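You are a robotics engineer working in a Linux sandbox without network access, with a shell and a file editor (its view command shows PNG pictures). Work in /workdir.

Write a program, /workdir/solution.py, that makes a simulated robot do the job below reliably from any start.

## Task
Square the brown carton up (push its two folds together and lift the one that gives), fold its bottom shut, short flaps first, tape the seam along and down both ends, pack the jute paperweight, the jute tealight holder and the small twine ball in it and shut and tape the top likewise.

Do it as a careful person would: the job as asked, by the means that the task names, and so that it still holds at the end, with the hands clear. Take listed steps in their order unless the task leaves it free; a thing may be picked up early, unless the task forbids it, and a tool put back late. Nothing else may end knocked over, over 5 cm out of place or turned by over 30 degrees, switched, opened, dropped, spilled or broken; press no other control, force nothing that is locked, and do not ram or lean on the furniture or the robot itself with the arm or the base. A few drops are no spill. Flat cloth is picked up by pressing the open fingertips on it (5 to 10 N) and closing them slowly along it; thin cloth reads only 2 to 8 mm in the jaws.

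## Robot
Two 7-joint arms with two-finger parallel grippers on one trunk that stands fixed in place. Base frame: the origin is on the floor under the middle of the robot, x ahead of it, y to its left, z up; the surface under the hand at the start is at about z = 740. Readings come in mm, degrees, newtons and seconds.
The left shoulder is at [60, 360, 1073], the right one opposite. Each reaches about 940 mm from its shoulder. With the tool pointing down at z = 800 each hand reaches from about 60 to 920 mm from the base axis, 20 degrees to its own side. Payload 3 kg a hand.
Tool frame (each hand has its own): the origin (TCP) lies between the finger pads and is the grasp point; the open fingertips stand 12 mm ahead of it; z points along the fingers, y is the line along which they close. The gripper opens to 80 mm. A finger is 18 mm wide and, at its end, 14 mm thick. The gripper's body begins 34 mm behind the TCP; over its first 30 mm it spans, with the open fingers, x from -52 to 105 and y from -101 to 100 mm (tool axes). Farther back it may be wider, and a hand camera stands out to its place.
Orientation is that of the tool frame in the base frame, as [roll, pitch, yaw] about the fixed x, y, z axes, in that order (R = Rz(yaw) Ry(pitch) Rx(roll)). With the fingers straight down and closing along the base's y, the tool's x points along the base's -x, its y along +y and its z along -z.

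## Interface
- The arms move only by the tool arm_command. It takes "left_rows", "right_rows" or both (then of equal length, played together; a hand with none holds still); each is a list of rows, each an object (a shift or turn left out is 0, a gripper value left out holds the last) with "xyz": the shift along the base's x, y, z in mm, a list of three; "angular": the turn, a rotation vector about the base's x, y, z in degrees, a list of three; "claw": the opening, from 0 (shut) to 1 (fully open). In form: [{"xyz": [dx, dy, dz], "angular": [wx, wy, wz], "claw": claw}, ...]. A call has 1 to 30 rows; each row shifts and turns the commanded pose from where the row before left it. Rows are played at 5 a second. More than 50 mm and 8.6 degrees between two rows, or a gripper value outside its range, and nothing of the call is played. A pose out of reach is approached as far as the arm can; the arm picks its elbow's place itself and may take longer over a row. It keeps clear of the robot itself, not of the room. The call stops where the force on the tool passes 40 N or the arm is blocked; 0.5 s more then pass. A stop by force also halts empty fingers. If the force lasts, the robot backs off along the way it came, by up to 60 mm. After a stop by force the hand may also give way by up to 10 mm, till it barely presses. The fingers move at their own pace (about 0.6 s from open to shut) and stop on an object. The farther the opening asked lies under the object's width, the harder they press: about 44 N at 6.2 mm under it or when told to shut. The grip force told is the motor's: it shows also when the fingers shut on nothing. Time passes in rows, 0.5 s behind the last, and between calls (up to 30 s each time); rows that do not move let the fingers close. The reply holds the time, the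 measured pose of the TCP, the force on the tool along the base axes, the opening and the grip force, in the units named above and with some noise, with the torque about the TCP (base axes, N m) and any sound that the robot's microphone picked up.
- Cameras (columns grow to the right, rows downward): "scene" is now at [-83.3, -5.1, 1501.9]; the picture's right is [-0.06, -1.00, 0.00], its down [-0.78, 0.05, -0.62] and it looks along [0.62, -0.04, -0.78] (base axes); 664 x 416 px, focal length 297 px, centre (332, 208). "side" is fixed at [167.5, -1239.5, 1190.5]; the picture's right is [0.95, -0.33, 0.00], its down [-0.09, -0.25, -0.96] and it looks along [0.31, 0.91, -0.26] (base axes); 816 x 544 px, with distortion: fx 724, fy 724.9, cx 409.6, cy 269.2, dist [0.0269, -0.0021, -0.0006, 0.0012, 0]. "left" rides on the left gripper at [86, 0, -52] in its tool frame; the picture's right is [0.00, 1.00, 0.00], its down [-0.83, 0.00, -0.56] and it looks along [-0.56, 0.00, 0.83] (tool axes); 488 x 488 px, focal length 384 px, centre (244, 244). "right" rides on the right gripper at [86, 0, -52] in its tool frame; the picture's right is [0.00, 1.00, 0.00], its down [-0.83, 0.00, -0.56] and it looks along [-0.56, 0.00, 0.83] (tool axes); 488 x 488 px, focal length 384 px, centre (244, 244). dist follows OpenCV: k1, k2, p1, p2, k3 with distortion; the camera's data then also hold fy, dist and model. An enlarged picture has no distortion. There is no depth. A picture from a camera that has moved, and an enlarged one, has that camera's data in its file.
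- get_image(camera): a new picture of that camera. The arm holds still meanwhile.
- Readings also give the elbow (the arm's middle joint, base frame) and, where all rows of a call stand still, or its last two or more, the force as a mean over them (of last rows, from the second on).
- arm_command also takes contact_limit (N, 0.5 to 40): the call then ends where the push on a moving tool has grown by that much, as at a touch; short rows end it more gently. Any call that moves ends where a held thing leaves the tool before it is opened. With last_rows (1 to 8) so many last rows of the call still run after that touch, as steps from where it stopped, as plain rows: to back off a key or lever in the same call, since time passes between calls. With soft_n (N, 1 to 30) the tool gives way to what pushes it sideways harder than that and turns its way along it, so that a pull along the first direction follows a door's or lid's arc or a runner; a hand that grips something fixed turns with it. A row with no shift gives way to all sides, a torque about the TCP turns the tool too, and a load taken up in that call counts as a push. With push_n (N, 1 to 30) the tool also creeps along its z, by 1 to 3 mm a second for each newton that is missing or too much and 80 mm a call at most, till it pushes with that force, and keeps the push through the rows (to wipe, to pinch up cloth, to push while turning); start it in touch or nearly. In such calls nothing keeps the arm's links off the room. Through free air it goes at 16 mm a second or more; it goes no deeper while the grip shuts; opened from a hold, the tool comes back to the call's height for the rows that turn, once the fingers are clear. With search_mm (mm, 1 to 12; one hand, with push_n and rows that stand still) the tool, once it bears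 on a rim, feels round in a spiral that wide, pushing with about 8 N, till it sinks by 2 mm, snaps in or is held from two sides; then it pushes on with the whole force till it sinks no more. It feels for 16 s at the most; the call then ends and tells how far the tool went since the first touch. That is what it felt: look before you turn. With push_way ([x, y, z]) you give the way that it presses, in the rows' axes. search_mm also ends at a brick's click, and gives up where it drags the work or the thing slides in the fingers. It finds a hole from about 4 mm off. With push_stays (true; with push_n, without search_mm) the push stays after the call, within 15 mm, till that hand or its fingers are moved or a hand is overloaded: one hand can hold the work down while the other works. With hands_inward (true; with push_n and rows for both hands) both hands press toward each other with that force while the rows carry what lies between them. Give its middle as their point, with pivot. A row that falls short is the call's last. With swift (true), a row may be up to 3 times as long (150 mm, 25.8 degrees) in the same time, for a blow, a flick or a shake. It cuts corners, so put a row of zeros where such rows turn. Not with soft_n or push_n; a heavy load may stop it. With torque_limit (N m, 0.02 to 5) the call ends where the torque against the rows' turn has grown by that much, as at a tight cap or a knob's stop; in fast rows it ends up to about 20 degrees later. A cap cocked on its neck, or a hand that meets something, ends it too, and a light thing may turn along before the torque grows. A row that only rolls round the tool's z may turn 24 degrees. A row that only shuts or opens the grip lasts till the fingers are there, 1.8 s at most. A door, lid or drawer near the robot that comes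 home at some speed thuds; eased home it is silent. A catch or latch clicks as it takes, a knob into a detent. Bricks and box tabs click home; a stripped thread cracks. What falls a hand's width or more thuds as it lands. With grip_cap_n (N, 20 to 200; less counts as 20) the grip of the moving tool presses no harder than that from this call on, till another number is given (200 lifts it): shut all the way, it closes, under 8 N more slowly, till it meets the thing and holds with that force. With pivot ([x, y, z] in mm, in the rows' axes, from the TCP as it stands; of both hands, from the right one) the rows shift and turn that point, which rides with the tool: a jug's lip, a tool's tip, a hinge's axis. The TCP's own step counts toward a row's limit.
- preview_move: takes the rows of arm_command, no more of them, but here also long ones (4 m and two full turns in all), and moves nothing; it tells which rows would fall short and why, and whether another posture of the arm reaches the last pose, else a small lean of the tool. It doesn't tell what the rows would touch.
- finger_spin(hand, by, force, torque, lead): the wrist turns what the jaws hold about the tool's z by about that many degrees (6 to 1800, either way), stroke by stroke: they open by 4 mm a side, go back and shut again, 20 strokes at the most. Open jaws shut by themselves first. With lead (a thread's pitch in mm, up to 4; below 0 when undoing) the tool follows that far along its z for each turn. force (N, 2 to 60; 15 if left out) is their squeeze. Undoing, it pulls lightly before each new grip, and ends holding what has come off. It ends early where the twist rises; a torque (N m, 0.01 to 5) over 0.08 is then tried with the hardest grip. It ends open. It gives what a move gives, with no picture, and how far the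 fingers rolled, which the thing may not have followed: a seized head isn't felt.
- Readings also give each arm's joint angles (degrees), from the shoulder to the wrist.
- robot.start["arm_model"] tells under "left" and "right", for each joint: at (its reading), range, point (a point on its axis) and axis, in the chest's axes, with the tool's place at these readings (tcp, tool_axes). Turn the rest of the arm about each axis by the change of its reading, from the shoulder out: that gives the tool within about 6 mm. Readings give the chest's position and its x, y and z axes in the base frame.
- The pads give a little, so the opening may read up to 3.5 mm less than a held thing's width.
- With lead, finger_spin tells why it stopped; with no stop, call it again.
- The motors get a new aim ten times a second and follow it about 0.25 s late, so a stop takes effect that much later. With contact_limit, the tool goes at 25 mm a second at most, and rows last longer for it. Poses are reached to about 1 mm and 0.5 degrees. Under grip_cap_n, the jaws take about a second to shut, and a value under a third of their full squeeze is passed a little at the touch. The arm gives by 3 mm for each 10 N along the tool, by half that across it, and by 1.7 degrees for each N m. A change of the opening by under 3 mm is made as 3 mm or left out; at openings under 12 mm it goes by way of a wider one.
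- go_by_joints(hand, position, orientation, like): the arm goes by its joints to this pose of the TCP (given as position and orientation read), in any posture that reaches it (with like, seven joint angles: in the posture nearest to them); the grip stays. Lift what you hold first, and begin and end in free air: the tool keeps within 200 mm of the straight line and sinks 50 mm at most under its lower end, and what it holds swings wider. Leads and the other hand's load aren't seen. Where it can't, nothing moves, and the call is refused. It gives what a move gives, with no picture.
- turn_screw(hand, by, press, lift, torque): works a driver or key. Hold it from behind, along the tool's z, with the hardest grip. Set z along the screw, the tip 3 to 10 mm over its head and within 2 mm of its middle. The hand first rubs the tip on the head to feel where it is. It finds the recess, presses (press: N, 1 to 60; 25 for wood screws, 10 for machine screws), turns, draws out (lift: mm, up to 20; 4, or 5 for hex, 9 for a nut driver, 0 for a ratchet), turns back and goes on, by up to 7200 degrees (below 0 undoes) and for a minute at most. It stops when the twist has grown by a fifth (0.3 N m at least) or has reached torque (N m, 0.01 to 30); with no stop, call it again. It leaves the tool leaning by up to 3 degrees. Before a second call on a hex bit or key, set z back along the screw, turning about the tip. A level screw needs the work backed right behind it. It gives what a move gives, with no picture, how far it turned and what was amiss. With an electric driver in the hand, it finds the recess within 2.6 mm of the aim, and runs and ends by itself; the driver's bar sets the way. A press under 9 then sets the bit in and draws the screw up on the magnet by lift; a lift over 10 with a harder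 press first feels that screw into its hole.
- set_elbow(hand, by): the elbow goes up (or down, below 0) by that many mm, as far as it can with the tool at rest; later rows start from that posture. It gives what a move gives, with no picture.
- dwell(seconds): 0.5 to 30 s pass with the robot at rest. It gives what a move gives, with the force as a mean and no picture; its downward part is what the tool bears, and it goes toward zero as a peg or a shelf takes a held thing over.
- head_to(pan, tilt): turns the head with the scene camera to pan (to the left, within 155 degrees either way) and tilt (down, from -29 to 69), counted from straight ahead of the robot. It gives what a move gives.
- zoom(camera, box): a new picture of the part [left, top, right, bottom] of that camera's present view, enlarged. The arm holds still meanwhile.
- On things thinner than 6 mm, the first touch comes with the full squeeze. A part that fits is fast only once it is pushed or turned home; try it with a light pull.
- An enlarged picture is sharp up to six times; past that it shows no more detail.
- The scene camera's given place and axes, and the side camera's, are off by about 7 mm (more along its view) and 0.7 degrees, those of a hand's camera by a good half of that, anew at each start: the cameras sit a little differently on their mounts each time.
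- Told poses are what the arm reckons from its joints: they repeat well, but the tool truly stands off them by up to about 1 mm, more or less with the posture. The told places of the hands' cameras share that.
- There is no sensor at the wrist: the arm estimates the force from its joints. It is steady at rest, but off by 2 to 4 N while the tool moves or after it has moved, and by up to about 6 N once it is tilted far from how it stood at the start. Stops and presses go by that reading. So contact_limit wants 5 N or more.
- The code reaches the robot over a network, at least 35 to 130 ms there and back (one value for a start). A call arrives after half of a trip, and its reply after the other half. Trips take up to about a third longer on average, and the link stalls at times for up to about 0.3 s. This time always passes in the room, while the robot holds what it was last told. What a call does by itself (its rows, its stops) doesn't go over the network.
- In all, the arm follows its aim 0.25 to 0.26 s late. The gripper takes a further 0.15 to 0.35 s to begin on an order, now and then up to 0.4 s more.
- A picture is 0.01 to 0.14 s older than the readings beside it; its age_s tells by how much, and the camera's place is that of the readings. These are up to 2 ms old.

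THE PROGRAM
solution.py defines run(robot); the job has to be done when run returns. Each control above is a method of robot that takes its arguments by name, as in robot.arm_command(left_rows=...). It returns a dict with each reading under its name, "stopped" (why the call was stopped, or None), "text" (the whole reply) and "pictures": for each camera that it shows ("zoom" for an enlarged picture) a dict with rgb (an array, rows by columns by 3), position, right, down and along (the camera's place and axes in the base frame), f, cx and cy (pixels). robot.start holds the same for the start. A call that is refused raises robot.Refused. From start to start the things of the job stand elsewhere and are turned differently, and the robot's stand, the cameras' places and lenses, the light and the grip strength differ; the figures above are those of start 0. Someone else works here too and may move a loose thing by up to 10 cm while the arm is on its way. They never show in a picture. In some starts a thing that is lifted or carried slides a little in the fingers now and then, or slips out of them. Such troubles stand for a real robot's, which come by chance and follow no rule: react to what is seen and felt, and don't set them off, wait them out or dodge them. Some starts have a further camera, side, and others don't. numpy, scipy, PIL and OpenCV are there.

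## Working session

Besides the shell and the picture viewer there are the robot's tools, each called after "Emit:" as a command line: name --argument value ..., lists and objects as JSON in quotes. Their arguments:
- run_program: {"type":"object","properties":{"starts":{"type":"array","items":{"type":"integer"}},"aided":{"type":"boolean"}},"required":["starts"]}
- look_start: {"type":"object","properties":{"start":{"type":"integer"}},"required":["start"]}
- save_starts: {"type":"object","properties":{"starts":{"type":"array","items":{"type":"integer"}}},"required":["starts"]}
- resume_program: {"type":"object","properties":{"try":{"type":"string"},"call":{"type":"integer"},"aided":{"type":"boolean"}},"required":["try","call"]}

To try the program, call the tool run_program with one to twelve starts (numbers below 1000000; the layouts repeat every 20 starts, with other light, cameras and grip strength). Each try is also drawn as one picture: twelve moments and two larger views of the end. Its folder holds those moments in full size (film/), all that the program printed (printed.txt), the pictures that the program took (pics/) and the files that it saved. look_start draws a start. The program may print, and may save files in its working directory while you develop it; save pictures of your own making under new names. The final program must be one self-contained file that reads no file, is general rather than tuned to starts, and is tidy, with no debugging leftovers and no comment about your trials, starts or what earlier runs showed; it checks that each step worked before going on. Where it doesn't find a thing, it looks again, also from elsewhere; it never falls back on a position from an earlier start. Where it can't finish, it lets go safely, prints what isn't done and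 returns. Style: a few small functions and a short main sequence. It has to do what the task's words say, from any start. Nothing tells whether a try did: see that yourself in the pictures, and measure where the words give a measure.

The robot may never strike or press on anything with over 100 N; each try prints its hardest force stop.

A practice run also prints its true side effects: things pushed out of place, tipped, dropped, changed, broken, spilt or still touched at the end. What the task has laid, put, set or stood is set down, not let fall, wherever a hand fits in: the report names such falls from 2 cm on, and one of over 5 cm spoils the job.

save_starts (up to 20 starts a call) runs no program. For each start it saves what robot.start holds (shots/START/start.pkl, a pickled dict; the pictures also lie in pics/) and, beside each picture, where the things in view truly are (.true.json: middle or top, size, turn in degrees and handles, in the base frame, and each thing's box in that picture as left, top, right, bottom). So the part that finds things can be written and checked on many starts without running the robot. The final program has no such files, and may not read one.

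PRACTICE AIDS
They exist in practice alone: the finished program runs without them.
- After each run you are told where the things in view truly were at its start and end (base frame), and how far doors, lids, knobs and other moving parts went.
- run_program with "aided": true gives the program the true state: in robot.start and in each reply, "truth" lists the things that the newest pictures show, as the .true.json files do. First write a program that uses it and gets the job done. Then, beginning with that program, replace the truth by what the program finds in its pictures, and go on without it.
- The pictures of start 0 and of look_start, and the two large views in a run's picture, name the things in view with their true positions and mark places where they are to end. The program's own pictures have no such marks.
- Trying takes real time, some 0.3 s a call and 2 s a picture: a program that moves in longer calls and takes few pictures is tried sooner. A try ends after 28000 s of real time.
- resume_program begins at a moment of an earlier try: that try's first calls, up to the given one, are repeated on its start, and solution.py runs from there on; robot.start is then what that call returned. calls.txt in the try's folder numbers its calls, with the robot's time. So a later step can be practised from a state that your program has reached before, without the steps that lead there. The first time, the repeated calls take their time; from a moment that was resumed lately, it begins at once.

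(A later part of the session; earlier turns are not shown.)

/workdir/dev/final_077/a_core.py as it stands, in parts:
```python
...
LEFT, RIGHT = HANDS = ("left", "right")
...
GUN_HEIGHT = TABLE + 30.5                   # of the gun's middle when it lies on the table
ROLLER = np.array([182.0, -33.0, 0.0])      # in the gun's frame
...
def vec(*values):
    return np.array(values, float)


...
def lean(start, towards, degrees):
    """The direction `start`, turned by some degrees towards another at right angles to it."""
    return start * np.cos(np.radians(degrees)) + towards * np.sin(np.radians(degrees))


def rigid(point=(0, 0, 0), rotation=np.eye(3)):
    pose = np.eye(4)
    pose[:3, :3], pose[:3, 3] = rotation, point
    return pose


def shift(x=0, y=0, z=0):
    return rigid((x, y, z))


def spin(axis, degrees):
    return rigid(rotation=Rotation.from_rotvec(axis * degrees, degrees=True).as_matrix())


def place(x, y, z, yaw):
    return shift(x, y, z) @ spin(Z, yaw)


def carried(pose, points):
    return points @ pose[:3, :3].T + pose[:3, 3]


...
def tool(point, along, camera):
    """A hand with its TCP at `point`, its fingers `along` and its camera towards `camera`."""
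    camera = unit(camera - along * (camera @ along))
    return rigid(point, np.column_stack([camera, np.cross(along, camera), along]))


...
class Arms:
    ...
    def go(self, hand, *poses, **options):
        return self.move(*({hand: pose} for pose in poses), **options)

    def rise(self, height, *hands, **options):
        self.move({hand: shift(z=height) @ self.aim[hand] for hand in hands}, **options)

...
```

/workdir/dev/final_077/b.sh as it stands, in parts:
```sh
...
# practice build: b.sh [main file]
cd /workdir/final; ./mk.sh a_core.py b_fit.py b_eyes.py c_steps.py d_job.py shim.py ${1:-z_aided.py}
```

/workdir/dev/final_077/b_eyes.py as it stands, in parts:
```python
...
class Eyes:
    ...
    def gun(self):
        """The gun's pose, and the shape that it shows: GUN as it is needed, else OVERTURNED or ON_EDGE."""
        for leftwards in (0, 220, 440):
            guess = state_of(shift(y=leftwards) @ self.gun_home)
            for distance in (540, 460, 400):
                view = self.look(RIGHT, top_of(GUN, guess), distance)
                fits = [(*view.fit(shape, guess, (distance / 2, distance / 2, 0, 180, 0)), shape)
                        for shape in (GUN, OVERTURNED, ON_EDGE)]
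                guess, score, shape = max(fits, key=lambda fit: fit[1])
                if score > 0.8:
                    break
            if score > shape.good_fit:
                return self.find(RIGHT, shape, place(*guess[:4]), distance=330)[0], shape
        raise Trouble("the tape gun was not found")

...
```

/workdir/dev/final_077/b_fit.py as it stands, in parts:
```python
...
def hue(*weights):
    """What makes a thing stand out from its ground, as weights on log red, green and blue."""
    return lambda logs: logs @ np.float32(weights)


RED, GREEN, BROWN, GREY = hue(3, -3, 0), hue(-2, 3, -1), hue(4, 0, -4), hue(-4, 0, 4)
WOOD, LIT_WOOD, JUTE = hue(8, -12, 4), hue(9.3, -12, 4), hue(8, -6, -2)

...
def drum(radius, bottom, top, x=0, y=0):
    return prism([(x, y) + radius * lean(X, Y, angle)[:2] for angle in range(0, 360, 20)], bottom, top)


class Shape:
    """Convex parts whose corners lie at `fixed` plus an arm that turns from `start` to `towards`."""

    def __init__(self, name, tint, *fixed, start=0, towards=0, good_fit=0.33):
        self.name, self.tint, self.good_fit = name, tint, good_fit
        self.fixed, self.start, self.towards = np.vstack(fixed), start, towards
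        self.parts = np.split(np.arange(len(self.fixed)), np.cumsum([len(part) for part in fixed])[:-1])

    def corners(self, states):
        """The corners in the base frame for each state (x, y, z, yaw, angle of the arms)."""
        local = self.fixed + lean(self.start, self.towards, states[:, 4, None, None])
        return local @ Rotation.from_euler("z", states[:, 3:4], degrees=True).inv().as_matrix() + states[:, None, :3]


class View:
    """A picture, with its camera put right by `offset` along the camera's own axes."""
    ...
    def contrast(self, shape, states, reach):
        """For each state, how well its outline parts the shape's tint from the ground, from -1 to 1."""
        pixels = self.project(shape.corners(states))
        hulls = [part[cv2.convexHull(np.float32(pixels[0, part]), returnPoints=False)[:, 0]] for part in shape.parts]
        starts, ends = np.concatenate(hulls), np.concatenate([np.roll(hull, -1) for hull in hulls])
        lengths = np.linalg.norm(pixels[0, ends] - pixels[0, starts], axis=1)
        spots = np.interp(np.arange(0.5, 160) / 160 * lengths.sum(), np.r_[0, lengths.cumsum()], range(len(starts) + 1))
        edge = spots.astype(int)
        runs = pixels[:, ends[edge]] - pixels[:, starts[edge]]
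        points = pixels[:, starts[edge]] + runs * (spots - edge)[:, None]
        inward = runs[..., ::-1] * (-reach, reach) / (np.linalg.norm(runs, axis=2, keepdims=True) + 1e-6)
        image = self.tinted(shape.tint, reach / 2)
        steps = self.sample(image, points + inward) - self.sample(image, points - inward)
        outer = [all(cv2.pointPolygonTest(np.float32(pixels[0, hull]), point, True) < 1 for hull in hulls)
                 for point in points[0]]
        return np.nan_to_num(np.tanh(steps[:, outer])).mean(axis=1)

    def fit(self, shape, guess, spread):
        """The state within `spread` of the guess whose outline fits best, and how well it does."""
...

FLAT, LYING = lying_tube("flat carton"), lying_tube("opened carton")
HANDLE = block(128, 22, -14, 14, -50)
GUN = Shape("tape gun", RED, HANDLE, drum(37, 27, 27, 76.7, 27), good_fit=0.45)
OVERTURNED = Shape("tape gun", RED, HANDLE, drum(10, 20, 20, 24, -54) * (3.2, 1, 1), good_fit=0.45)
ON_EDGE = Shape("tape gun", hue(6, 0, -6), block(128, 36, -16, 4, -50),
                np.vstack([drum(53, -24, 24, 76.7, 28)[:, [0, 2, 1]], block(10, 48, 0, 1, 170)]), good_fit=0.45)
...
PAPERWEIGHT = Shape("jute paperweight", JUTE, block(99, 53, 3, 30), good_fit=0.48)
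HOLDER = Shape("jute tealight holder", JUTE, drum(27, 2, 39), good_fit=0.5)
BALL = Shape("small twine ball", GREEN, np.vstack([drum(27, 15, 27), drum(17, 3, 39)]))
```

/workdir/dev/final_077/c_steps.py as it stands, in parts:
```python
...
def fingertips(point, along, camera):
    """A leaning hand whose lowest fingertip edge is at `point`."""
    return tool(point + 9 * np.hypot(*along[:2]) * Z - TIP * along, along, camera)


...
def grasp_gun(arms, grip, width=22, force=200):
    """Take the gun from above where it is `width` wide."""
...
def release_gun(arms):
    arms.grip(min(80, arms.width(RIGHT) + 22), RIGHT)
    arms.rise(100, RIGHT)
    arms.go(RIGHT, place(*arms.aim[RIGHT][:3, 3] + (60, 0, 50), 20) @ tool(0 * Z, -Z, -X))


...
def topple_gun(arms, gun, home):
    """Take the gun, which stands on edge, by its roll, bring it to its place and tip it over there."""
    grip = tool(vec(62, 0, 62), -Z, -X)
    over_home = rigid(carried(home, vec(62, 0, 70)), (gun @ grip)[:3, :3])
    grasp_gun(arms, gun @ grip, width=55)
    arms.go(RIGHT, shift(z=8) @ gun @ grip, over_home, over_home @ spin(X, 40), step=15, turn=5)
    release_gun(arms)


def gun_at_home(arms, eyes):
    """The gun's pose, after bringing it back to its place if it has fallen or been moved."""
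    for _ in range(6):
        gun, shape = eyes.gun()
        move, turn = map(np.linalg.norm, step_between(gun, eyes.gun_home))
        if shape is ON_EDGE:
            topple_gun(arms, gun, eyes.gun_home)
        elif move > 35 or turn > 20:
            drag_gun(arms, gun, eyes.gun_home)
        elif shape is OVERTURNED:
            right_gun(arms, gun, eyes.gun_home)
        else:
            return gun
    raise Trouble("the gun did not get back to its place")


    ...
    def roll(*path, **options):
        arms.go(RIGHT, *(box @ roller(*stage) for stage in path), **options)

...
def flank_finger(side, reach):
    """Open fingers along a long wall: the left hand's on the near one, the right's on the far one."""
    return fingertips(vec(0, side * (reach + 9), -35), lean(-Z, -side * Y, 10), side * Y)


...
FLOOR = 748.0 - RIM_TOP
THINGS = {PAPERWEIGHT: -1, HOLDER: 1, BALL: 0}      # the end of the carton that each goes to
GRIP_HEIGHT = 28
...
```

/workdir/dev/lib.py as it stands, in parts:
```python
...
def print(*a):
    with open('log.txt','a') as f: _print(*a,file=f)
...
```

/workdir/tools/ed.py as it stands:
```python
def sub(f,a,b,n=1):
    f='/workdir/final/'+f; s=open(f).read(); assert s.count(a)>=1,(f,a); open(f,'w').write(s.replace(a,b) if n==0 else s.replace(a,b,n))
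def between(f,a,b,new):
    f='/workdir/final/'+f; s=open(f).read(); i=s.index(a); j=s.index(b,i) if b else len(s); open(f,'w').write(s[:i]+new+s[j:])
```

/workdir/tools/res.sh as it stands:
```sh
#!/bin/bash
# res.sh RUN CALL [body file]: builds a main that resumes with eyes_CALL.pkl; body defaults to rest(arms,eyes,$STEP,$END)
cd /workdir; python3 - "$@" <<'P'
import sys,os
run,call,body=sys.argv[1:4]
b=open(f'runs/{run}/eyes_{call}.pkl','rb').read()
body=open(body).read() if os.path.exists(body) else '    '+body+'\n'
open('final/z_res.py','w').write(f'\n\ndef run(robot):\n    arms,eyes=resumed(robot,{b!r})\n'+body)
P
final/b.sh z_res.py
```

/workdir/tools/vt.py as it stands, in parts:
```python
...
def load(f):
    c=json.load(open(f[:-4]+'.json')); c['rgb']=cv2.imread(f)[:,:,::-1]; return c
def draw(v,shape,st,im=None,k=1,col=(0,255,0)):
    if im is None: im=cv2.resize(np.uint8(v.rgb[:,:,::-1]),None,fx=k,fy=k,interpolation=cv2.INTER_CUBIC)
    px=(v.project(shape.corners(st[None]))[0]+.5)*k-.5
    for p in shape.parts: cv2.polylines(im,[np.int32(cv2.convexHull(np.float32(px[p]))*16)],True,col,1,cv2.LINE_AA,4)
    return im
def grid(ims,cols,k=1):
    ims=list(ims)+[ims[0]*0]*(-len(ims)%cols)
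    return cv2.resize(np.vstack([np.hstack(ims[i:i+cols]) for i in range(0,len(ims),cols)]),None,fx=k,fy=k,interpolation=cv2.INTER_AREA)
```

```bash
cd /workdir && awk '/== step 5/,0' runs/078_start62/log.txt | cut -c1-200 | head -120
```

```text
== step 5 at call 224
225 look:390 arm L[373 -155 1230] F[0 -1 1] w80.0 | bbf=51 Fbf=51 lbf=88 rbf=88 C[297 -156 876] y-90 t90
226 look:391 dwe L[373 -155 1230] F[0 -1 1] w80.0 R[350 -599 1080] F[-2 1 -1] w16.3 | bbf=51 Fbf=51 lbf=88 rbf=88 C[297 -156 876] y-90 t90
227 view:374 get | bbf=51 Fbf=51 lbf=88 rbf=88 C[297 -156 876] y-90 t90
   fit folded carton 0.62 [ 383. -155.  928.  -90.   52.] err [-1.1  1.8  1.1  0.4 -0.3]
228 look:381 arm L[373 -155 1230] F[0 -1 1] w80.0 | bbf=51 Fbf=51 lbf=88 rbf=88 C[297 -156 876] y-90 t90
229 look:381 go_ L[350 600 1080] F[1 -1 -1] w80.0 | rbf=88 C[297 -156 876] y-90 t90
230 look:381 arm L[350 599 1080] F[1 -2 0] w80.0 | rbf=88 C[297 -156 876] y-90 t90
231 look:390 arm R[383 -401 1245] F[0 1 -1] w79.5 | bbf=51 Fbf=51 rbf=88 C[297 -156 876] y-90 t90
232 look:391 dwe L[350 599 1080] F[1 0 -1] w80.0 R[383 -401 1245] F[0 1 -1] w79.5 | bbf=51 Fbf=51 rbf=88 C[297 -156 876] y-90 t90
233 view:374 get | bbf=51 Fbf=51 rbf=88 C[297 -156 876] y-90 t90
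   fit tape gun 0.87 [ 432. -418.  770.   -7.    0.] err 
   fit tape gun 0.64 [ 436. -418.  770.   -7.    0.] err 
   fit tape gun 0.33 [ 434. -415.  770.   -2.    0.] err 
234 look:390 arm R[425 -400 1040] F[-1 1 -1] w79.5 | bbf=51 Fbf=51 lbf=88 rbf=88 C[297 -156 876] y-90 t90
235 look:391 dwe L[350 599 1080] F[2 0 0] w80.0 R[425 -400 1040] F[-1 1 -1] w79.5 | bbf=51 Fbf=51 lbf=88 rbf=88 C[297 -156 876] y-90 t90
236 view:374 get | bbf=51 Fbf=51 lbf=88 rbf=88 C[297 -156 876] y-90 t90
   fit tape gun 0.86 [ 434. -420.  766.   -7.    0.] err [-0.3 -0.9 -5.   0.5  0. ]
237 grasp_gun:795 arm R[435 -420 874] F[-1 1 -1] w43.5 | bbf=51 Fbf=51 lbf=88 rbf=88 C[297 -156 876] y-90 t90
238 grasp_gun:796 arm R[434 -420 778] F[0 0 0] w43.5 | bbf=51 Fbf=51 lbf=88 rbf=88 C[297 -156 876] y-90 t90
239 grasp_gun:797 arm R[434 -419 773] F[0 0 0] w43.5 | bbf=51 Fbf=51 lbf=88 rbf=88 C[297 -156 876] y-90 t90
240 grasp_gun:798 arm R[434 -420 773] F[0 0 0] w22.1 | bbf=51 Fbf=51 lbf=88 rbf=88 C[297 -156 876] y-90 t90
241 grasp_gun:799 dwe L[350 599 1080] F[0 0 2] w80.0 R[434 -420 773] F[-2 0 0] w22.1 | bbf=51 Fbf=51 lbf=88 rbf=88 C[297 -156 876] y-90 t90
242 hold_shut:860 arm L[350 599 1080] F[0 0 2] w80.0 | bbf=51 Fbf=51 lbf=88 rbf=88 C[297 -156 876] y-90 t90
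243 hold_shut:861 go_ L[291 -115 1102] F[1 1 -4] w80.0 | bbf=51 Fbf=51 lbf=88 rbf=88 C[297 -156 876] y-90 t90
244 hold_shut:861 arm L[291 -115 1102] F[0 2 -4] w80.0 | bbf=51 Fbf=51 lbf=88 rbf=88 C[297 -156 876] y-90 t90
245 hold_shut:862 arm L[290 -115 973] F[1 1 -2] w80.0 | bbf=51 Fbf=51 lbf=88 rbf=88 C[297 -156 876] y-90 t90
246 hold_shut:863 dwe L[290 -115 972] F[1 1 -3] w80.0 R[434 -420 773] F[1 1 1] w22.1 | bbf=51 Fbf=51 lbf=88 rbf=88 C[297 -156 876] y-90 t90
247 hold_shut:864 arm L[301 -115 909] F[1 0 2] w80.0 | bbf=51 Fbf=87 C[297 -156 876] y-90 t90
248 hold_shut:865 arm L[301 -115 906] F[2 -1 4] w80.0 | bbf=51 C[296 -156 876] y-90 t90
249 hold_shut:865 arm L[301 -115 906] F[1 -1 9] w80.0 | bbf=51 C[296 -156 876] y-90 t90
250 hold_shut:865 arm L[301 -115 906] F[-1 1 10] w80.0 | bbf=51 C[296 -156 876] y-90 t90
   pressed 6.3 g 0.0 T [-21 -88   5]
251 tape:949 arm R[434 -420 924] F[-1 -1 -5] w22.1 | bbf=51 C[297 -156 876] y-90 t90
252 roll:871 arm R[384 8 1066] F[-1 1 -4] w22.1 | bbf=51 C[296 -156 876] y-90 t90
253 lay_tape:880 dwe L[301 -116 906] F[2 0 12] w80.0 R[384 8 1067] F[-1 1 -5] w22.1 | bbf=51 C[296 -156 876] y-90 t90
254 roll:871 arm R[384 1 1065] F[-1 1 -4] w22.1 | bbf=51 C[296 -156 876] y-90 t90
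255 press:874 dwe L[301 -116 906] F[2 0 12] w80.0 R[384 1 1065] F[-1 1 -4] w22.1 | bbf=51 C[296 -156 876] y-90 t90
256 press:876 arm R[384 -6 1065] F[-2 0 -5] w22.1 | bbf=51 C[296 -156 876] y-90 t90
257 press:876 arm R[384 -12 1065] F[0 4 -4] w22.1 | bbf=51 C[296 -156 876] y-90 t90
258 press:876 arm R[384 -14 1066] F[1 5 -5] w22.1 | bbf=51 C[296 -156 876] y-90 t90 HEARD rip
259 press:876 arm R[385 -15 1065] F[0 5 -5] w22.1 | bbf=51 C[296 -156 876] y-90 t90
260 press:876 arm R[384 -15 1066] F[0 5 -5] w22.2 | bbf=51 C[296 -156 876] y-90 t90
   pressed 18.6 g 24.9 T [85 24  3]
261 roll:871 arm R[384 -19 1108] F[-2 5 -5] w22.6 | bbf=51 C[296 -156 876] y-90 t90 HEARD rip
262 roll:871 arm R[401 -38 1186] F[-1 0 -6] w22.1 | bbf=51 C[296 -156 876] y-90 t90
263 lay_tape:885 dwe L[301 -116 906] F[2 0 12] w80.0 R[401 -38 1186] F[-1 0 -6] w22.1 | bbf=51 C[296 -156 876] y-90 t90
264 roll:871 arm R[385 -38 1130] F[0 1 -4] w22.1 | bbf=88 C[297 -156 876] y-90 t90
265 lay_tape:887 arm R[385 -37 1128] F[0 1 -2] w22.1 | C[297 -156 876] y-90 t90
266 lay_tape:887 arm R[385 -37 1127] F[0 0 6] w22.1 | C[297 -156 876] y-90 t90 HEARD rip
267 lay_tape:887 arm R[384 -37 1127] F[0 0 9] w22.1 | C[297 -156 876] y-90 t90
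   pressed 6.4 g 24.9 T [-24   8  13]
268 roll:871 arm R[388 -271 1128] F[0 2 8] w22.1 | C[296 -156 876] y-90 t90 HEARD rip, rip, rip, rip, rip
269 roll:871 arm R[388 -468 998] F[-1 1 -5] w22.1 | C[296 -156 876] y-90 t90
270 press:874 dwe L[301 -116 906] F[2 0 12] w80.0 R[388 -468 998] F[0 1 -5] w22.1 | C[296 -156 876] y-90 t90
271 press:876 arm R[389 -465 998] F[-1 2 -5] w22.1 | C[296 -156 876] y-90 t90
272 press:876 arm R[389 -463 998] F[-1 0 -5] w22.1 | C[296 -156 876] y-90 t90 HEARD rip
273 press:876 arm R[389 -462 998] F[0 -4 -4] w22.1 | C[297 -156 876] y-90 t90
   pressed 7.9 g 25.1 T [-36  19  21]
274 roll:871 arm R[388 -461 958] F[0 -4 -5] w22.1 | C[297 -156 876] y-90 t90 HEARD rip
275 roll:871 arm R[387 -398 1037] F[0 0 -7] w22.1 | C[296 -156 876] y-90 t90
276 roll:871 arm R[387 -365 1053] F[-2 -1 -4] w22.1 | C[296 -156 876] y-90 t90 HEARD snap
277 roll:871 arm R[388 -414 1053] F[-1 1 0] w0.0 | C[296 -156 876] y-90 t90 STOP stopped in row 5 (right hand): the held thing left the tool; the commanded pose is now the
278 put_gun_back:904 dwe L[301 -115 906] F[2 1 -2] w80.0 R[388 -414 1053] F[-1 1 -1] w0.0 | C[296 -156 876] y-90 t90
279 put_gun_back:912 arm R[388 -414 1079] F[0 1 -1] w0.0 | C[297 -156 876] y-90 t90
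280 put_gun_back:912 go_ R[350 -600 1080] F[-1 1 -1] w0.0 | C[297 -156 876] y-90 t90
281 put_gun_back:912 arm R[350 -600 1080] F[0 2 -1] w0.0 | C[297 -156 876] y-90 t90
282 put_gun_back:904 dwe L[301 -115 906] F[1 1 -1] w80.0 R[350 -600 1080] F[0 2 -1] w0.0 | C[297 -156 876] y-90 t90
283 tape:955 arm L[261 -96 1082] F[0 2 -3] w80.0 | C[297 -156 876] y-90 t90
284 tape:956 arm L[261 -96 1085] F[2 0 -4] w80.0 | C[297 -156 876] y-90 t90
285 tape:956 go_ L[350 600 1080] F[1 -1 -2] w80.0 | C[297 -156 876] y-90 t90
286 tape:956 arm L[350 600 1080] F[-2 0 0] w80.0 | C[297 -156 876] y-90 t90
TROUBLE the arm was stopped (stopped in row 5 (right hand): the held thing left the tool; the commanded pose is now the measured one)
287 let_go:1061 dwe L[350 600 1080] F[-2 0 0] w80.0 R[350 -600 1080] F[0 0 0] w0.0 | C[297 -156 876] y-90 t90
288 let_go:1065 arm R[350 -600 1080] F[0 0 0] w16.0 | C[297 -156 876] y-90 t90
289 let_go:1066 arm R[350 -599 1110] F[0 1 0] w16.0 | C[297 -156 876] y-90 t90
290 let_go:1068 arm R[350 -599 1110] F[0 1 0] w16.0 | C[297 -156 876] y-90 t90
291 let_go:1068 go_ R[350 -600 1080] F[-2 -1 0] w16.0 | C[297 -156 876] y-90 t90
292 let_go:1068 arm R[350 -600 1081] F[-1 0 0] w16.0 | C[297 -156 876] y-90 t90
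293 let_go:1061 dwe L[350 599 1080] F[1 0 0] w80.0 R[350 -600 1080] F[0 0 0] w16.0 | C[297 -156 876] y-90 t90
294 let_go:1065 arm L[350 599 1080] F[1 0 0] w80.0 | C[297 -156 876] y-90 t90
295 let_go:1066 arm L[350 600 1110] F[2 -1 0] w80.0 | C[297 -156 876] y-90 t90
296 let_go:1068 arm L[350 600 1110] F[3 -2 0] w80.0 | C[297 -156 876] y-90 t90
297 let_go:1068 go_ L[350 600 1080] F[1 -1 0] w80.0 | C[297 -156 876] y-90 t90
298 let_go:1068 arm L[350 600 1080] F[1 -1 0] w80.0 | C[297 -156 876] y-90 t90
299 look:390 arm L[371 -156 1207] F[-1 0 2] w80.0 | C[297 -156 876] y-90 t90
300 look:391 dwe L[371 -156 1208] F[-1 0 2] w80.0 R[350 -600 1080] F[-1 -1 -1] w16.0 | C[297 -156 876] y-90 t90
301 view:374 get | C[297 -156 876] y-90 t90
   fit folded carton 0.66 [ 383. -155.  930.  -89.   80.] err [-1.3  2.   2.7  0.5 10.5]
302 look:381 arm L[371 -156 1208] F[-1 0 2] w80.0 | C[297 -156 876] y-90 t90
303 look:381 go_ L[350 600 1080] F[-1 -1 2] w80.0 | C[297 -156 876] y-90 t90
304 look:381 arm L[350 600 1080] F[-1 0 2] w80.0 | C[297 -156 876] y-90 t90
305 look:390 arm R[383 -401 1246] F[0 0 -3] w79.8 | C[297 -156 876] y-90 t90
306 look:391 dwe L[350 600 1080] F[1 1 -1] w80.0 R[383 -401 1245] F[-1 0 -2] w79.8 | C[297 -156 876] y-90 t90
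307 view:374 get | C[297 -156 876] y-90 t90
   fit tape gun 0.30 [ 409. -289.  770.   77.    0.] err [ 51.   65.9   0.  -10.9   0. ]
   fit tape gun 0.27 [ 376. -289.  770.   92.    0.] err [18.1 66.2  0.   3.6  0. ]
   fit tape gun 0.54 [ 392. -256.  770.   87.    0.] err [34.5 99.4  0.  -0.5  0. ]
308 look:390 arm R[333 -256 1167] F[-1 0 -1] w79.8 | C[297 -156 876] y-90 t90
309 look:391 dwe L[350 600 1080] F[1 0 0] w80.0 R[333 -256 1167] F[-1 0 -1] w79.8 | C[297 -156 876] y-90 t90
310 view:374 get | C[297 -156 876] y-90 t90
   fit tape gun 0.29 [ 422. -338.  770.   66.    0.] err [ 64.6  17.2   0.  -21.7   0. ]
   fit tape gun 0.26 [ 450. -345.  770.   47.    0.] err [ 92.7  10.2   0.  -41.1   0. ]
   fit tape gun 0.46 [ 426. -178.  770.   89.    0.] err [ 68.7 176.7   0.    1.5   0. ]
311 look:390 arm R[378 -178 1108] F[-2 1 -2] w79.8 | C[297 -156 876] y-90 t90
312 look:391 dwe L[350 600 1080] F[1 1 0] w80.0 R[378 -178 1108] F[-2 1 -1] w79.8 | C[297 -156 876] y-90 t90
313 view:374 get | C[297 -156 876] y-90 t90
   fit tape gun 0.18 [ 388. -331.  770.  264.    0.] err [30.6 23.9  0.  -3.8  0. ]
   fit tape gun 0.18 [ 620. -218.  770.   98.    0.] err [262.5 137.4   0.   10.3   0. ]
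   fit tape gun 0.53 [ 406. -114.  770.   89.    0.] err [ 48.2 241.    0.    0.9   0. ]
314 look:390 arm R[399 -83 1094] F[0 0 -2] w79.8 | C[297 -156 876] y-90 t90
315 look:391 dwe L[350 600 1080] F[2 1 -1] w80.0 R[399 -83 1094] F[-1 0 -1] w79.8 | C[297 -156 876] y-90 t90
316 view:374 get | C[297 -156 876] y-90 t90
   fit tape gun 0.45 [ 392. -170.  772.   89.    0.] err 
317 find:411 arm R[399 -83 1094] F[0 0 -1] w79.8 | C[297 -156 876] y-90 t90
318 find:411 go_ R[350 -601 1080] F[-2 0 -1] w79.8 | C[297 -156 876] y-90 t90
319 find:411 arm R[350 -600 1080] F[-1 0 -1] w79.8 | C[297 -156 876] y-90 t90
320 search:397 hea | C[297 -156 876] y-90 t90
321 view:374 get | C[297 -156 876] y-90 t90
   fit tape gun 0.66 [ 516. -258.  770.   92.    0.] err [159.   96.8   0.    4.    0. ]
```

```bash
cd /workdir && ls runs/078_start62/pics | tail -30 | tr '\n' ' '; cat tools/sheet.py; cat tools/drop.py | head -50; cat tools/ed.py; cat tools/vt.py | head -40; python3 tools/sheet.py view/a.png 3 1 runs/078_start62/pics/{307,310,313,352,356,359}_right.png
```

```text
378_right.json 378_right.png 383_scene.json 383_scene.png 386_right.json 386_right.png 391_scene.json 391_scene.png 406_left.json 406_left.png 412_right.json 412_right.png 415_right.json 415_right.png 419_right.json 419_right.png 422_right.json 422_right.png 425_right.json 425_right.png 428_right.json 428_right.png 431_right.json 431_right.png 434_right.json 434_right.png 437_right.json 437_right.png 441_right.json 441_right.png import sys, cv2, numpy as np
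def sheet(paths, out, cols=2, scale=1.0, labels=None):
    ims=[]
    for i,p in enumerate(paths):
        im=cv2.imread(p) if isinstance(p,str) else p.copy()
        im=cv2.resize(im,None,fx=scale,fy=scale,interpolation=cv2.INTER_AREA if scale<1 else cv2.INTER_CUBIC)
        lab = labels[i] if labels else (p[-32:] if isinstance(p,str) else str(i))
        cv2.putText(im,lab,(4,14),0,0.45,(0,0,0),3); cv2.putText(im,lab,(4,14),0,0.45,(0,255,255),1)
        ims.append(im)
    h=max(i.shape[0] for i in ims); w=max(i.shape[1] for i in ims)
    rows=(len(ims)+cols-1)//cols
    S=np.zeros((rows*h,cols*w,3),np.uint8)
    for k,im in enumerate(ims):
        r,c=divmod(k,cols); S[r*h:r*h+im.shape[0],c*w:c*w+im.shape[1]]=im
    cv2.imwrite(out,S)
if __name__=='__main__':
    sheet(sys.argv[4:],sys.argv[1],int(sys.argv[2]),float(sys.argv[3]))
import numpy as np
from scipy.spatial.transform import Rotation as Ro
def ring(cx,cy,r,zs,n): return [(cx+r*np.cos(a),cy+r*np.sin(a),z) for a in np.arange(n)*2*np.pi/n for z in zs]
PT=np.array([(x,y,z) for x in(-114,14) for y in(-11,11) for z in(-19,19)]+ring(76.7,27,53,(-24,24),20)+ring(182,-33,12.5,(-26,26),6)+[(171,-7,26),(171,-7,-26)]+[(x,y,-30) for x,y in((5,-12),(5,20),(100,40),(190,-15),(190,-42),(100,-30))]+ring(76.7,27,20,(28,),4),float)/1e3
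MS=[(.05,(-85,0,0)),(.05,(-15,0,0))]+[(.2/8,p) for p in ring(76.7,27,42,(-14,14),4)]+[(.06,(50,0,-28)),(.06,(150,-15,-28)),(.06,(182,-33,0))]
m=np.array([a for a,_ in MS]); P=np.array([p for _,p in MS],float)/1e3; M=m.sum(); C=m@P/M; d=P-C
I=sum(mi*(di@di*np.eye(3)-np.outer(di,di)) for mi,di in zip(m,d)); Ii=np.linalg.inv(I).astype('f4'); I=I.astype('f4'); B=(PT-C).astype('f4')
def drop(T,mu=.8,t=1.8,dt=5e-4,seed=0):
    """T: (N,4,4) gun poses in mm, table z=0. returns start com, final com, extreme xy (min,max), final R"""
    rs=np.random.default_rng(seed); N=len(T)
    R=(Ro.from_rotvec(rs.normal(0,.05,(N,3))).as_matrix()@T[:,:3,:3]).astype('f4'); x=(T[:,:3,3]/1e3+T[:,:3,:3]@C).astype('f4'); x0=x.copy()
    v=np.zeros((N,3),'f4'); w=rs.normal(0,.5,(N,3)).astype('f4'); lo=x.copy(); hi=x.copy()
    for i in range(int(t/dt)):
        z=x[:,2:3]+R[:,2,:]@B.T; n,k=np.nonzero(z<0); F=np.zeros((N,3),'f4'); Q=np.zeros((N,3),'f4')
        if len(n):
            r=np.einsum('nij,nj->ni',R[n],B[k]); u=v[n]+np.cross(w[n],r); cnt=np.bincount(n,minlength=N)[n]**.5
            fn=np.maximum(0,-z[n,k]*2500-u[:,2]*45)/cnt; s=np.hypot(u[:,0],u[:,1])+1e-9; ft=np.minimum(mu*fn,s*60/cnt)
            f=np.stack([-ft*u[:,0]/s,-ft*u[:,1]/s,fn],1); np.add.at(F,n,f); np.add.at(Q,n,np.cross(r,f))
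        v+=dt*(F/M); v[:,2]-=9.81*dt
        wb=np.einsum('nji,nj->ni',R,w); qb=np.einsum('nji,nj->ni',R,Q)
        wb+=dt*(qb-np.cross(wb,wb@I))@Ii; w=np.einsum('nij,nj->ni',R,wb)
        x+=dt*v; R+=dt*np.cross(w[:,:,None],R,axis=1)
        if i%10==0: R=1.5*R-.5*R@R.transpose(0,2,1)@R; lo=np.minimum(lo,x); hi=np.maximum(hi,x)
    return x0*1e3,x*1e3,lo*1e3,hi*1e3,R
if __name__=='__main__':
    rolls=(0,30,50,70,90,110); pits=(0,20,40,60,80); hs=(20,100,200); K=12; T=[]
    for h in hs:
        for p in pits:
            for r in rolls:
                t=np.eye(4); t[:3,:3]=Ro.from_euler('xy',(r,p),degrees=True).as_matrix(); t[2,3]=h-(PT@t[2,:3]).min()*1e3; T+=[t]*K
    x0,x,lo,hi,R=drop(np.array(T)); D=(x-x0).reshape(3,5,6,K,3); E=(abs(R[:,2,2])<.5).reshape(3,5,6,K); U=(R[:,2,2]<-.5).reshape(3,5,6,K)
    print('com',C*1e3,'cells: dx(nose),dy(roll side) max|d| edge/over of 12; cols roll',rolls)
    for a,h in enumerate(hs):
        for b,p in enumerate(pits): print('h%3d p%2d'%(h,p),' | '.join('%4d %4d %3d %2d/%-2d'%(*D[a,b,c,:,:2].mean(0),np.hypot(*D[a,b,c,:,:2].T).max(),E[a,b,c].sum(),U[a,b,c].sum()) for c in range(6)))
def sub(f,a,b,n=1):
    f='/workdir/final/'+f; s=open(f).read(); assert s.count(a)>=1,(f,a); open(f,'w').write(s.replace(a,b) if n==0 else s.replace(a,b,n))
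def between(f,a,b,new):
    f='/workdir/final/'+f; s=open(f).read(); i=s.index(a); j=s.index(b,i) if b else len(s); open(f,'w').write(s[:i]+new+s[j:])
import sys,json,pickle,time,glob
sys.path.insert(0,'/workdir')
exec(open('/workdir/final/a_core.py').read()+open('/workdir/final/b_fit.py').read())
np.set_printoptions(precision=1,suppress=True,linewidth=200)
def load(f):
    c=json.load(open(f[:-4]+'.json')); c['rgb']=cv2.imread(f)[:,:,::-1]; return c
def draw(v,shape,st,im=None,k=1,col=(0,255,0)):
    if im is None: im=cv2.resize(np.uint8(v.rgb[:,:,::-1]),None,fx=k,fy=k,interpolation=cv2.INTER_CUBIC)
    px=(v.project(shape.corners(st[None]))[0]+.5)*k-.5
    for p in shape.parts: cv2.polylines(im,[np.int32(cv2.convexHull(np.float32(px[p]))*16)],True,col,1,cv2.LINE_AA,4)
    return im
def grid(ims,cols,k=1):
    ims=list(ims)+[ims[0]*0]*(-len(ims)%cols)
    return cv2.resize(np.vstack([np.hstack(ims[i:i+cols]) for i in range(0,len(ims),cols)]),None,fx=k,fy=k,interpolation=cv2.INTER_AREA)[ WARN:0@0.013] global loadsave.cpp:275 findDecoder imread_('runs/078_start62/pics/307_right.png'): can't open/read file: check file path/integrity
Traceback (most recent call last):
  File "/workdir/tools/sheet.py", line 17, in <module>
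    sheet(sys.argv[4:],sys.argv[1],int(sys.argv[2]),float(sys.argv[3]))
    ~~~~~^^^^^^^^^^^^^^^^^^^^^^^^^^^^^^^^^^^^^^^^^^^^^^^^^^^^^^^^^^^^^^
  File "/workdir/tools/sheet.py", line 6, in sheet
    im=cv2.resize(im,None,fx=scale,fy=scale,interpolation=cv2.INTER_AREA if scale<1 else cv2.INTER_CUBIC)
cv2.error: OpenCV(4.12.0) /io/opencv/modules/imgproc/src/resize.cpp:4208: error: (-215:Assertion failed) !ssize.empty() in function 'resize'
```

```bash
cd /workdir && ls runs/078_start62/pics | grep png | tr '\n' ' '; python3 tools/sheet.py view/a.png 3 1 runs/078_start62/pics/{352,356,359}_right.png
```

```text
000_left.png 000_right.png 000_scene.png 000_side.png 010_scene.png 012_scene.png 014_scene.png 018_left.png 021_left.png 025_left.png 033_left.png 040_right.png 043_right.png 047_right.png 055_right.png 059_right.png 063_right.png 066_right.png 095_right.png 123_right.png 170_left.png 174_left.png 201_right.png 204_right.png 217_left.png 220_left.png 234_left.png 265_left.png 268_left.png 274_right.png 277_right.png 346_left.png 352_right.png 356_right.png 359_right.png 362_right.png 367_scene.png 370_right.png 375_scene.png 378_right.png 383_scene.png 386_right.png 391_scene.png 406_left.png 412_right.png 415_right.png 419_right.png 422_right.png 425_right.png 428_right.png 431_right.png 434_right.png 437_right.png 441_right.png 
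```

View /workdir/view/a.png

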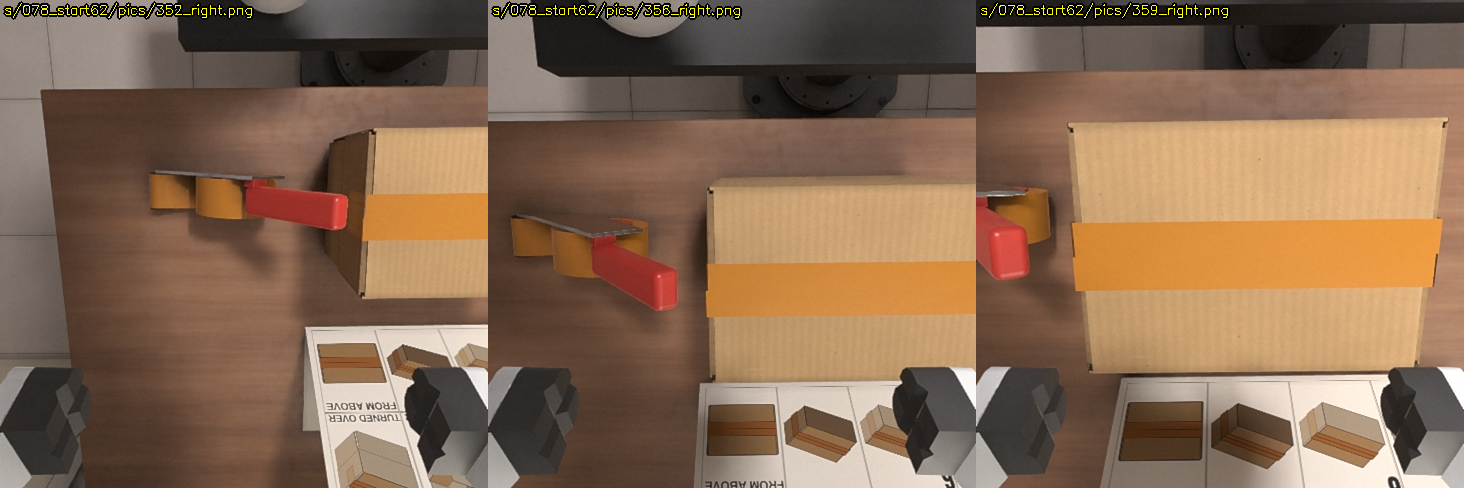

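```bash
cd /workdir && cp -r final dev/final_078 && cat > /tmp/e.py <<'E'
exec(open('/workdir/tools/ed.py').read())
sub('c_steps.py','return fingertips(vec(0, side * (reach + 9), -35)','return fingertips(vec(20 * side - 10, side * (reach + 9), -35)')
sub('c_steps.py','THINGS = {PAPERWEIGHT: -1, HOLDER: 1, BALL: 0}      #','THINGS = {PAPERWEIGHT: -1, HOLDER: 1, BALL: -0.5}   #')
sub('b_fit.py','''    """Convex parts whose corners lie at `fixed` plus an arm that turns from `start` to `towards`."""

    def __init__(self, name, tint, *fixed, start=0, towards=0, good_fit=0.33):
        self.name, self.tint, self.good_fit = name, tint, good_fit
''','''    """Convex parts whose corners lie at `fixed` plus an arm that turns from `start` to `towards`.

    Parts of another tint are a shape of their own, `rest`.
    """

    def __init__(self, name, tint, *fixed, start=0, towards=0, good_fit=0.33, rest=None):
        self.name, self.tint, self.good_fit, self.rest = name, tint, good_fit, rest
''')
sub('b_fit.py','''        return np.nan_to_num(np.tanh(steps[:, outer])).mean(axis=1)
''','''        scores = np.nan_to_num(np.tanh(steps[:, outer])).mean(axis=1)
        return (scores + self.contrast(shape.rest, states, reach)) / 2 if shape.rest else scores
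''')
between('b_fit.py','ON_EDGE = Shape','BOARD = ','ON_EDGE = (gun_on_edge(-6, 29), gun_on_edge(132, 22))\n')
sub('b_fit.py','''FLAT, LYING = lying''','''def gun_on_edge(pitch, height):
    """The gun standing with its nose down by `pitch`; the origin lies `height` under the middle of its roll."""
    stand = shift(z=height) @ spin(Y, pitch) @ spin(X, 90) @ shift(-76.7, -27)
    tape = (carried(stand, part) for part in (drum(53, -24, 24, 76.7, 27), drum(13, -24, 24, *ROLLER[:2])))
    return Shape("tape gun", RED, carried(stand, HANDLE), good_fit=0.5, rest=Shape("tape", ORANGE, *tape))


FLAT, LYING = lying''')
sub('b_fit.py','WOOD, LIT_WOOD, JUTE = hue(8, -12, 4), hue(9.3, -12, 4), hue(8, -6, -2)','WOOD, LIT_WOOD, JUTE, ORANGE = hue(8, -12, 4), hue(9.3, -12, 4), hue(8, -6, -2), hue(0, 4, -4)')
sub('b_eyes.py','for shape in (GUN, OVERTURNED, ON_EDGE)]','for shape in (GUN, OVERTURNED, *ON_EDGE)]')
sub('b_eyes.py','else OVERTURNED or ON_EDGE','else OVERTURNED or one ON_EDGE')
sub('c_steps.py','if shape is ON_EDGE:','if shape in ON_EDGE:')
between('c_steps.py','    grip = tool(vec(62, 0, 62)','def gun_at_home','''    grip, side = tool(vec(-18, 0, 58), lean(-Z, X, 10), -X), -np.sign(gun[0, 1] + gun[1, 1])
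    goal, foot = rigid(carried(home, vec(77, -20, 6)), gun[:3, :3]), shift(0, 30 * side, -30)
    grasp_gun(arms, gun @ grip, width=55)
    arms.go(RIGHT, shift(z=6) @ gun @ grip, goal @ grip,
            goal @ foot @ spin(X, -45 * side) @ np.linalg.inv(foot) @ grip, step=15, turn=5)
    release_gun(arms)


''')
sub('c_steps.py','''    arms.rise(100, RIGHT)
    arms.go(RIGHT, place(*arms.aim''','''    arms.go(RIGHT, arms.aim[RIGHT] @ shift(z=-100))
    arms.go(RIGHT, place(*arms.aim''')
E
python3 /tmp/e.py && cat > /tmp/t.py <<'E'
exec(open('/workdir/tools/vt.py').read())
import os
ims=[]
for f,g,d in [('078_start62/pics/352_right.png',(432,-418),540),('078_start62/pics/356_right.png',(400,-350),460),('078_start62/pics/412_right.png',(432,-418),540),('078_start62/pics/274_right.png',(432,-418),540),('078_start62/pics/277_right.png',(432,-418),330),('078_start62/pics/063_right.png',(432,-418),540)]:
    v=View(load('/workdir/runs/'+f)); fits=[]
    for s in (GUN,OVERTURNED,*ON_EDGE):
        t=time.time(); st,sc=v.fit(s,(*g,GUN_HEIGHT,0,0),(d/2,d/2,0,180,0)); fits.append((sc,st,s)); print(f[-14:],'%.2f'%sc,st,'%.1fs'%(time.time()-t))
    sc,st,s=max(fits,key=lambda a:a[0]); im=draw(v,s,st)
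    if s.rest: draw(v,s.rest,st,im)
    ims.append(im)
cv2.imwrite('/workdir/view/a.png',grid(ims,3))
E
python3 /tmp/t.py
```

```text
/352_right.png 0.31 [ 406.4 -285.4  770.5   77.     0. ] 0.7s
/352_right.png 0.29 [ 372.8 -284.7  770.5   91.     0. ] 0.6s
/352_right.png 0.44 [ 370.5 -411.1  770.5  -93.9    0. ] 1.2s
/352_right.png 0.65 [ 368.9 -410.4  770.5   88.9    0. ] 1.4s
/356_right.png 0.30 [ 420.8 -336.2  770.5   66.     0. ] 0.6s
/356_right.png 0.27 [ 448.7 -344.   770.5   46.6    0. ] 0.7s
/356_right.png 0.24 [ 427.  -236.8  770.5   87.2    0. ] 1.2s
/356_right.png 0.54 [ 370.3 -412.   770.5   88.3    0. ] 1.3s
/412_right.png 0.31 [ 406.8 -285.1  770.5   76.8    0. ] 0.6s
/412_right.png 0.28 [ 372.7 -283.9  770.5   90.4    0. ] 0.6s
/412_right.png 0.43 [ 370.6 -412.   770.5  -94.     0. ] 1.2s
/412_right.png 0.65 [ 369.2 -410.3  770.5   89.     0. ] 1.1s
/274_right.png 0.88 [ 430.7 -415.4  770.5   -6.5    0. ] 0.6s
/274_right.png 0.63 [ 431.6 -415.3  770.5   -6.4    0. ] 0.6s
/274_right.png 0.41 [ 493.4 -424.4  770.5   -7.3    0. ] 1.1s
/274_right.png 0.26 [ 445.1 -412.5  770.5  172.4    0. ] 1.1s
/277_right.png 0.86 [ 432.  -417.3  770.5   -6.4    0. ] 0.6s
/277_right.png 0.64 [ 432.5 -417.4  770.5   -6.5    0. ] 0.7s
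/277_right.png 0.33 [ 512.7 -422.8  770.5   -4.5    0. ] 1.2s
/277_right.png 0.19 [ 532.  -437.6  770.5  155.3    0. ] 1.4s
/063_right.png 0.23 [ 432.8 -421.3  770.5   -9.7    0. ] 0.5s
/063_right.png 0.29 [ 433.5 -419.6  770.5   -7.7    0. ] 0.5s
/063_right.png 0.19 [ 510.7 -431.4  770.5   -4.7    0. ] 1.2s
/063_right.png 0.15 [ 249.5 -370.2  770.5   39.     0. ] 1.0s
```

View /workdir/view/a.png

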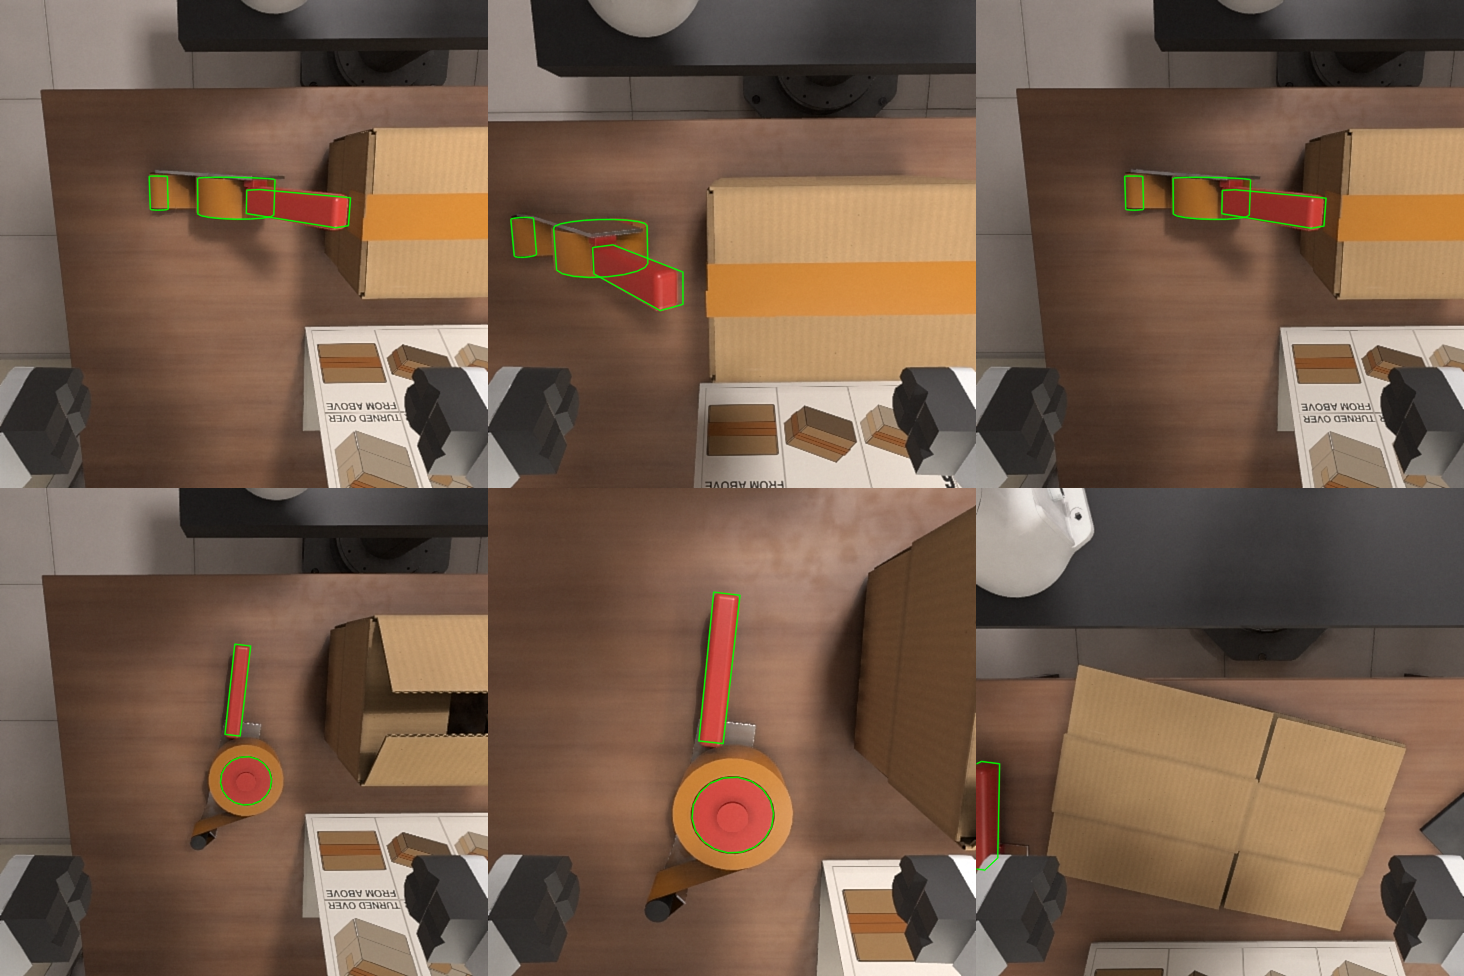

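```bash
cd /workdir && sed -i 's/carried(stand, HANDLE), good_fit=0.5,/carried(stand, HANDLE), good_fit=0.45,/' final/b_fit.py && tools/res.sh 078_start62 224 'eyes.flaps=70; rest(arms,eyes,6,7)'
```

```text
(no output)
```

Emit:
resume_program --try "078_start62" --call 298 --aided true

```text
start 62: the program ran to its end; ended at 632 s after 54 calls; force stops 0; side effects: none; picture: runs/079_start62/film.png
truly, at the start (base frame, mm): brown carton middle [409.0, -45.0, 742.0], turned -104.0 degrees; jute paperweight middle [471.0, 290.0, 765.0], turned -45.0 degrees; brown carton inside top [366.0, -34.0, 828.0], turned -104.0 degrees; jute tealight holder middle [401.0, 219.0, 769.0], turned -45.0 degrees; small twine ball middle [542.0, 361.0, 770.0], turned -45.0 degrees; carton leaflet middle [683.0, -95.0, 873.0], turned -89.0 degrees; project board middle [471.0, 290.0, 744.0], turned -45.0 degrees; brown carton front top flap middle [500.0, -68.0, 742.0], turned to 0.0 degrees (shut 90.0, open 0.0); brown carton left top flap middle [505.0, -33.0, 749.0], turned to 0.0 degrees (shut 90.0, open 0.0); brown carton back top flap middle [459.0, -232.0, 752.0], turned to 0.0 degrees (shut 90.0, open 0.0); brown carton left wall middle [418.0, -11.0, 749.0], turned to 2.0 degrees (shut 90.0, open 0.0); brown carton back wall middle [368.0, -210.0, 752.0], turned to 178.0 degrees (shut 90.0, open 0.0); red tape gun middle [478.0, -407.0, 769.0], turned -7.0 degrees; brown carton left bottom flap middle [331.0, 11.0, 749.0], turned to 0.0 degrees (shut 90.0, open 0.0); brown carton front bottom flap middle [318.0, -22.0, 742.0], turned to 0.0 degrees (shut 90.0, open 0.0)
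truly, at the end (base frame, mm): brown carton middle [296.0, -127.0, 876.0], turned -90.0 degrees; jute paperweight middle [471.0, 290.0, 765.0], turned -45.0 degrees; brown carton inside top [383.0, -126.0, 921.0], turned -90.0 degrees; jute tealight holder middle [401.0, 219.0, 769.0], turned -45.0 degrees; small twine ball middle [542.0, 361.0, 770.0], turned -45.0 degrees; brown carton right wall middle [383.0, -250.0, 876.0], turned to 88.8 degrees (shut 90.0, open 0.0); brown carton right bottom flap middle [384.0, -207.0, 923.0], turned to 90.0 degrees (shut 90.0, open 0.0); red tape gun middle [479.0, -407.0, 769.0], turned -6.0 degrees; brown carton back bottom flap middle [426.0, -129.0, 927.0], turned to 90.2 degrees (shut 90.0, open 0.0); brown carton right top flap middle [383.0, -249.0, 787.0], turned to 0.8 degrees (shut 90.0, open 0.0); brown carton front bottom flap middle [339.0, -127.0, 927.0], turned to 90.2 degrees (shut 90.0, open 0.0); brown carton back wall middle [469.0, -129.0, 876.0], turned to 91.2 degrees (shut 90.0, open 0.0); brown carton left bottom flap middle [381.0, -49.0, 923.0], turned to 90.0 degrees (shut 90.0, open 0.0); brown carton back top flap middle [469.0, -129.0, 783.0], turned to 0.5 degrees (shut 90.0, open 0.0); brown carton front top flap middle [296.0, -127.0, 783.0], turned to 0.7 degrees (shut 90.0, open 0.0); brown carton left wall middle [382.0, -6.0, 876.0], turned to 88.8 degrees (shut 90.0, open 0.0)
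truly, parts that move: brown carton front top flap turns from 90 (shut) to 0 (open) degrees: 0 at the start, 0 to 1.3 on the way, 0.7 at the end; brown carton left top flap turns from 90 (shut) to 0 (open) degrees: 0 at the start, 0 to 0 on the way, 0 at the end; brown carton back top flap turns from 90 (shut) to 0 (open) degrees: 0 at the start, 0 to 1.1 on the way, 0.5 at the end; brown carton left wall turns from 90 (shut) to 0 (open) degrees: 2 at the start, 2 to 128.6 on the way, 88.8 at the end; brown carton back wall turns from 90 (shut) to 0 (open) degrees: 178 at the start, 51.5 to 178 on the way, 91.2 at the end; brown carton left bottom flap turns from 90 (shut) to 0 (open) degrees: 0 at the start, -3.5 to 123.4 on the way, 90 at the end; brown carton front bottom flap turns from 90 (shut) to 0 (open) degrees: 0 at the start, -2.1 to 90.3 on the way, 90.2 at the end; brown carton back bottom flap turns from 90 (shut) to 0 (open) degrees: 0 at the start, -0.2 to 90.3 on the way, 90.2 at the end
Trouble: the right hand fell short.
```

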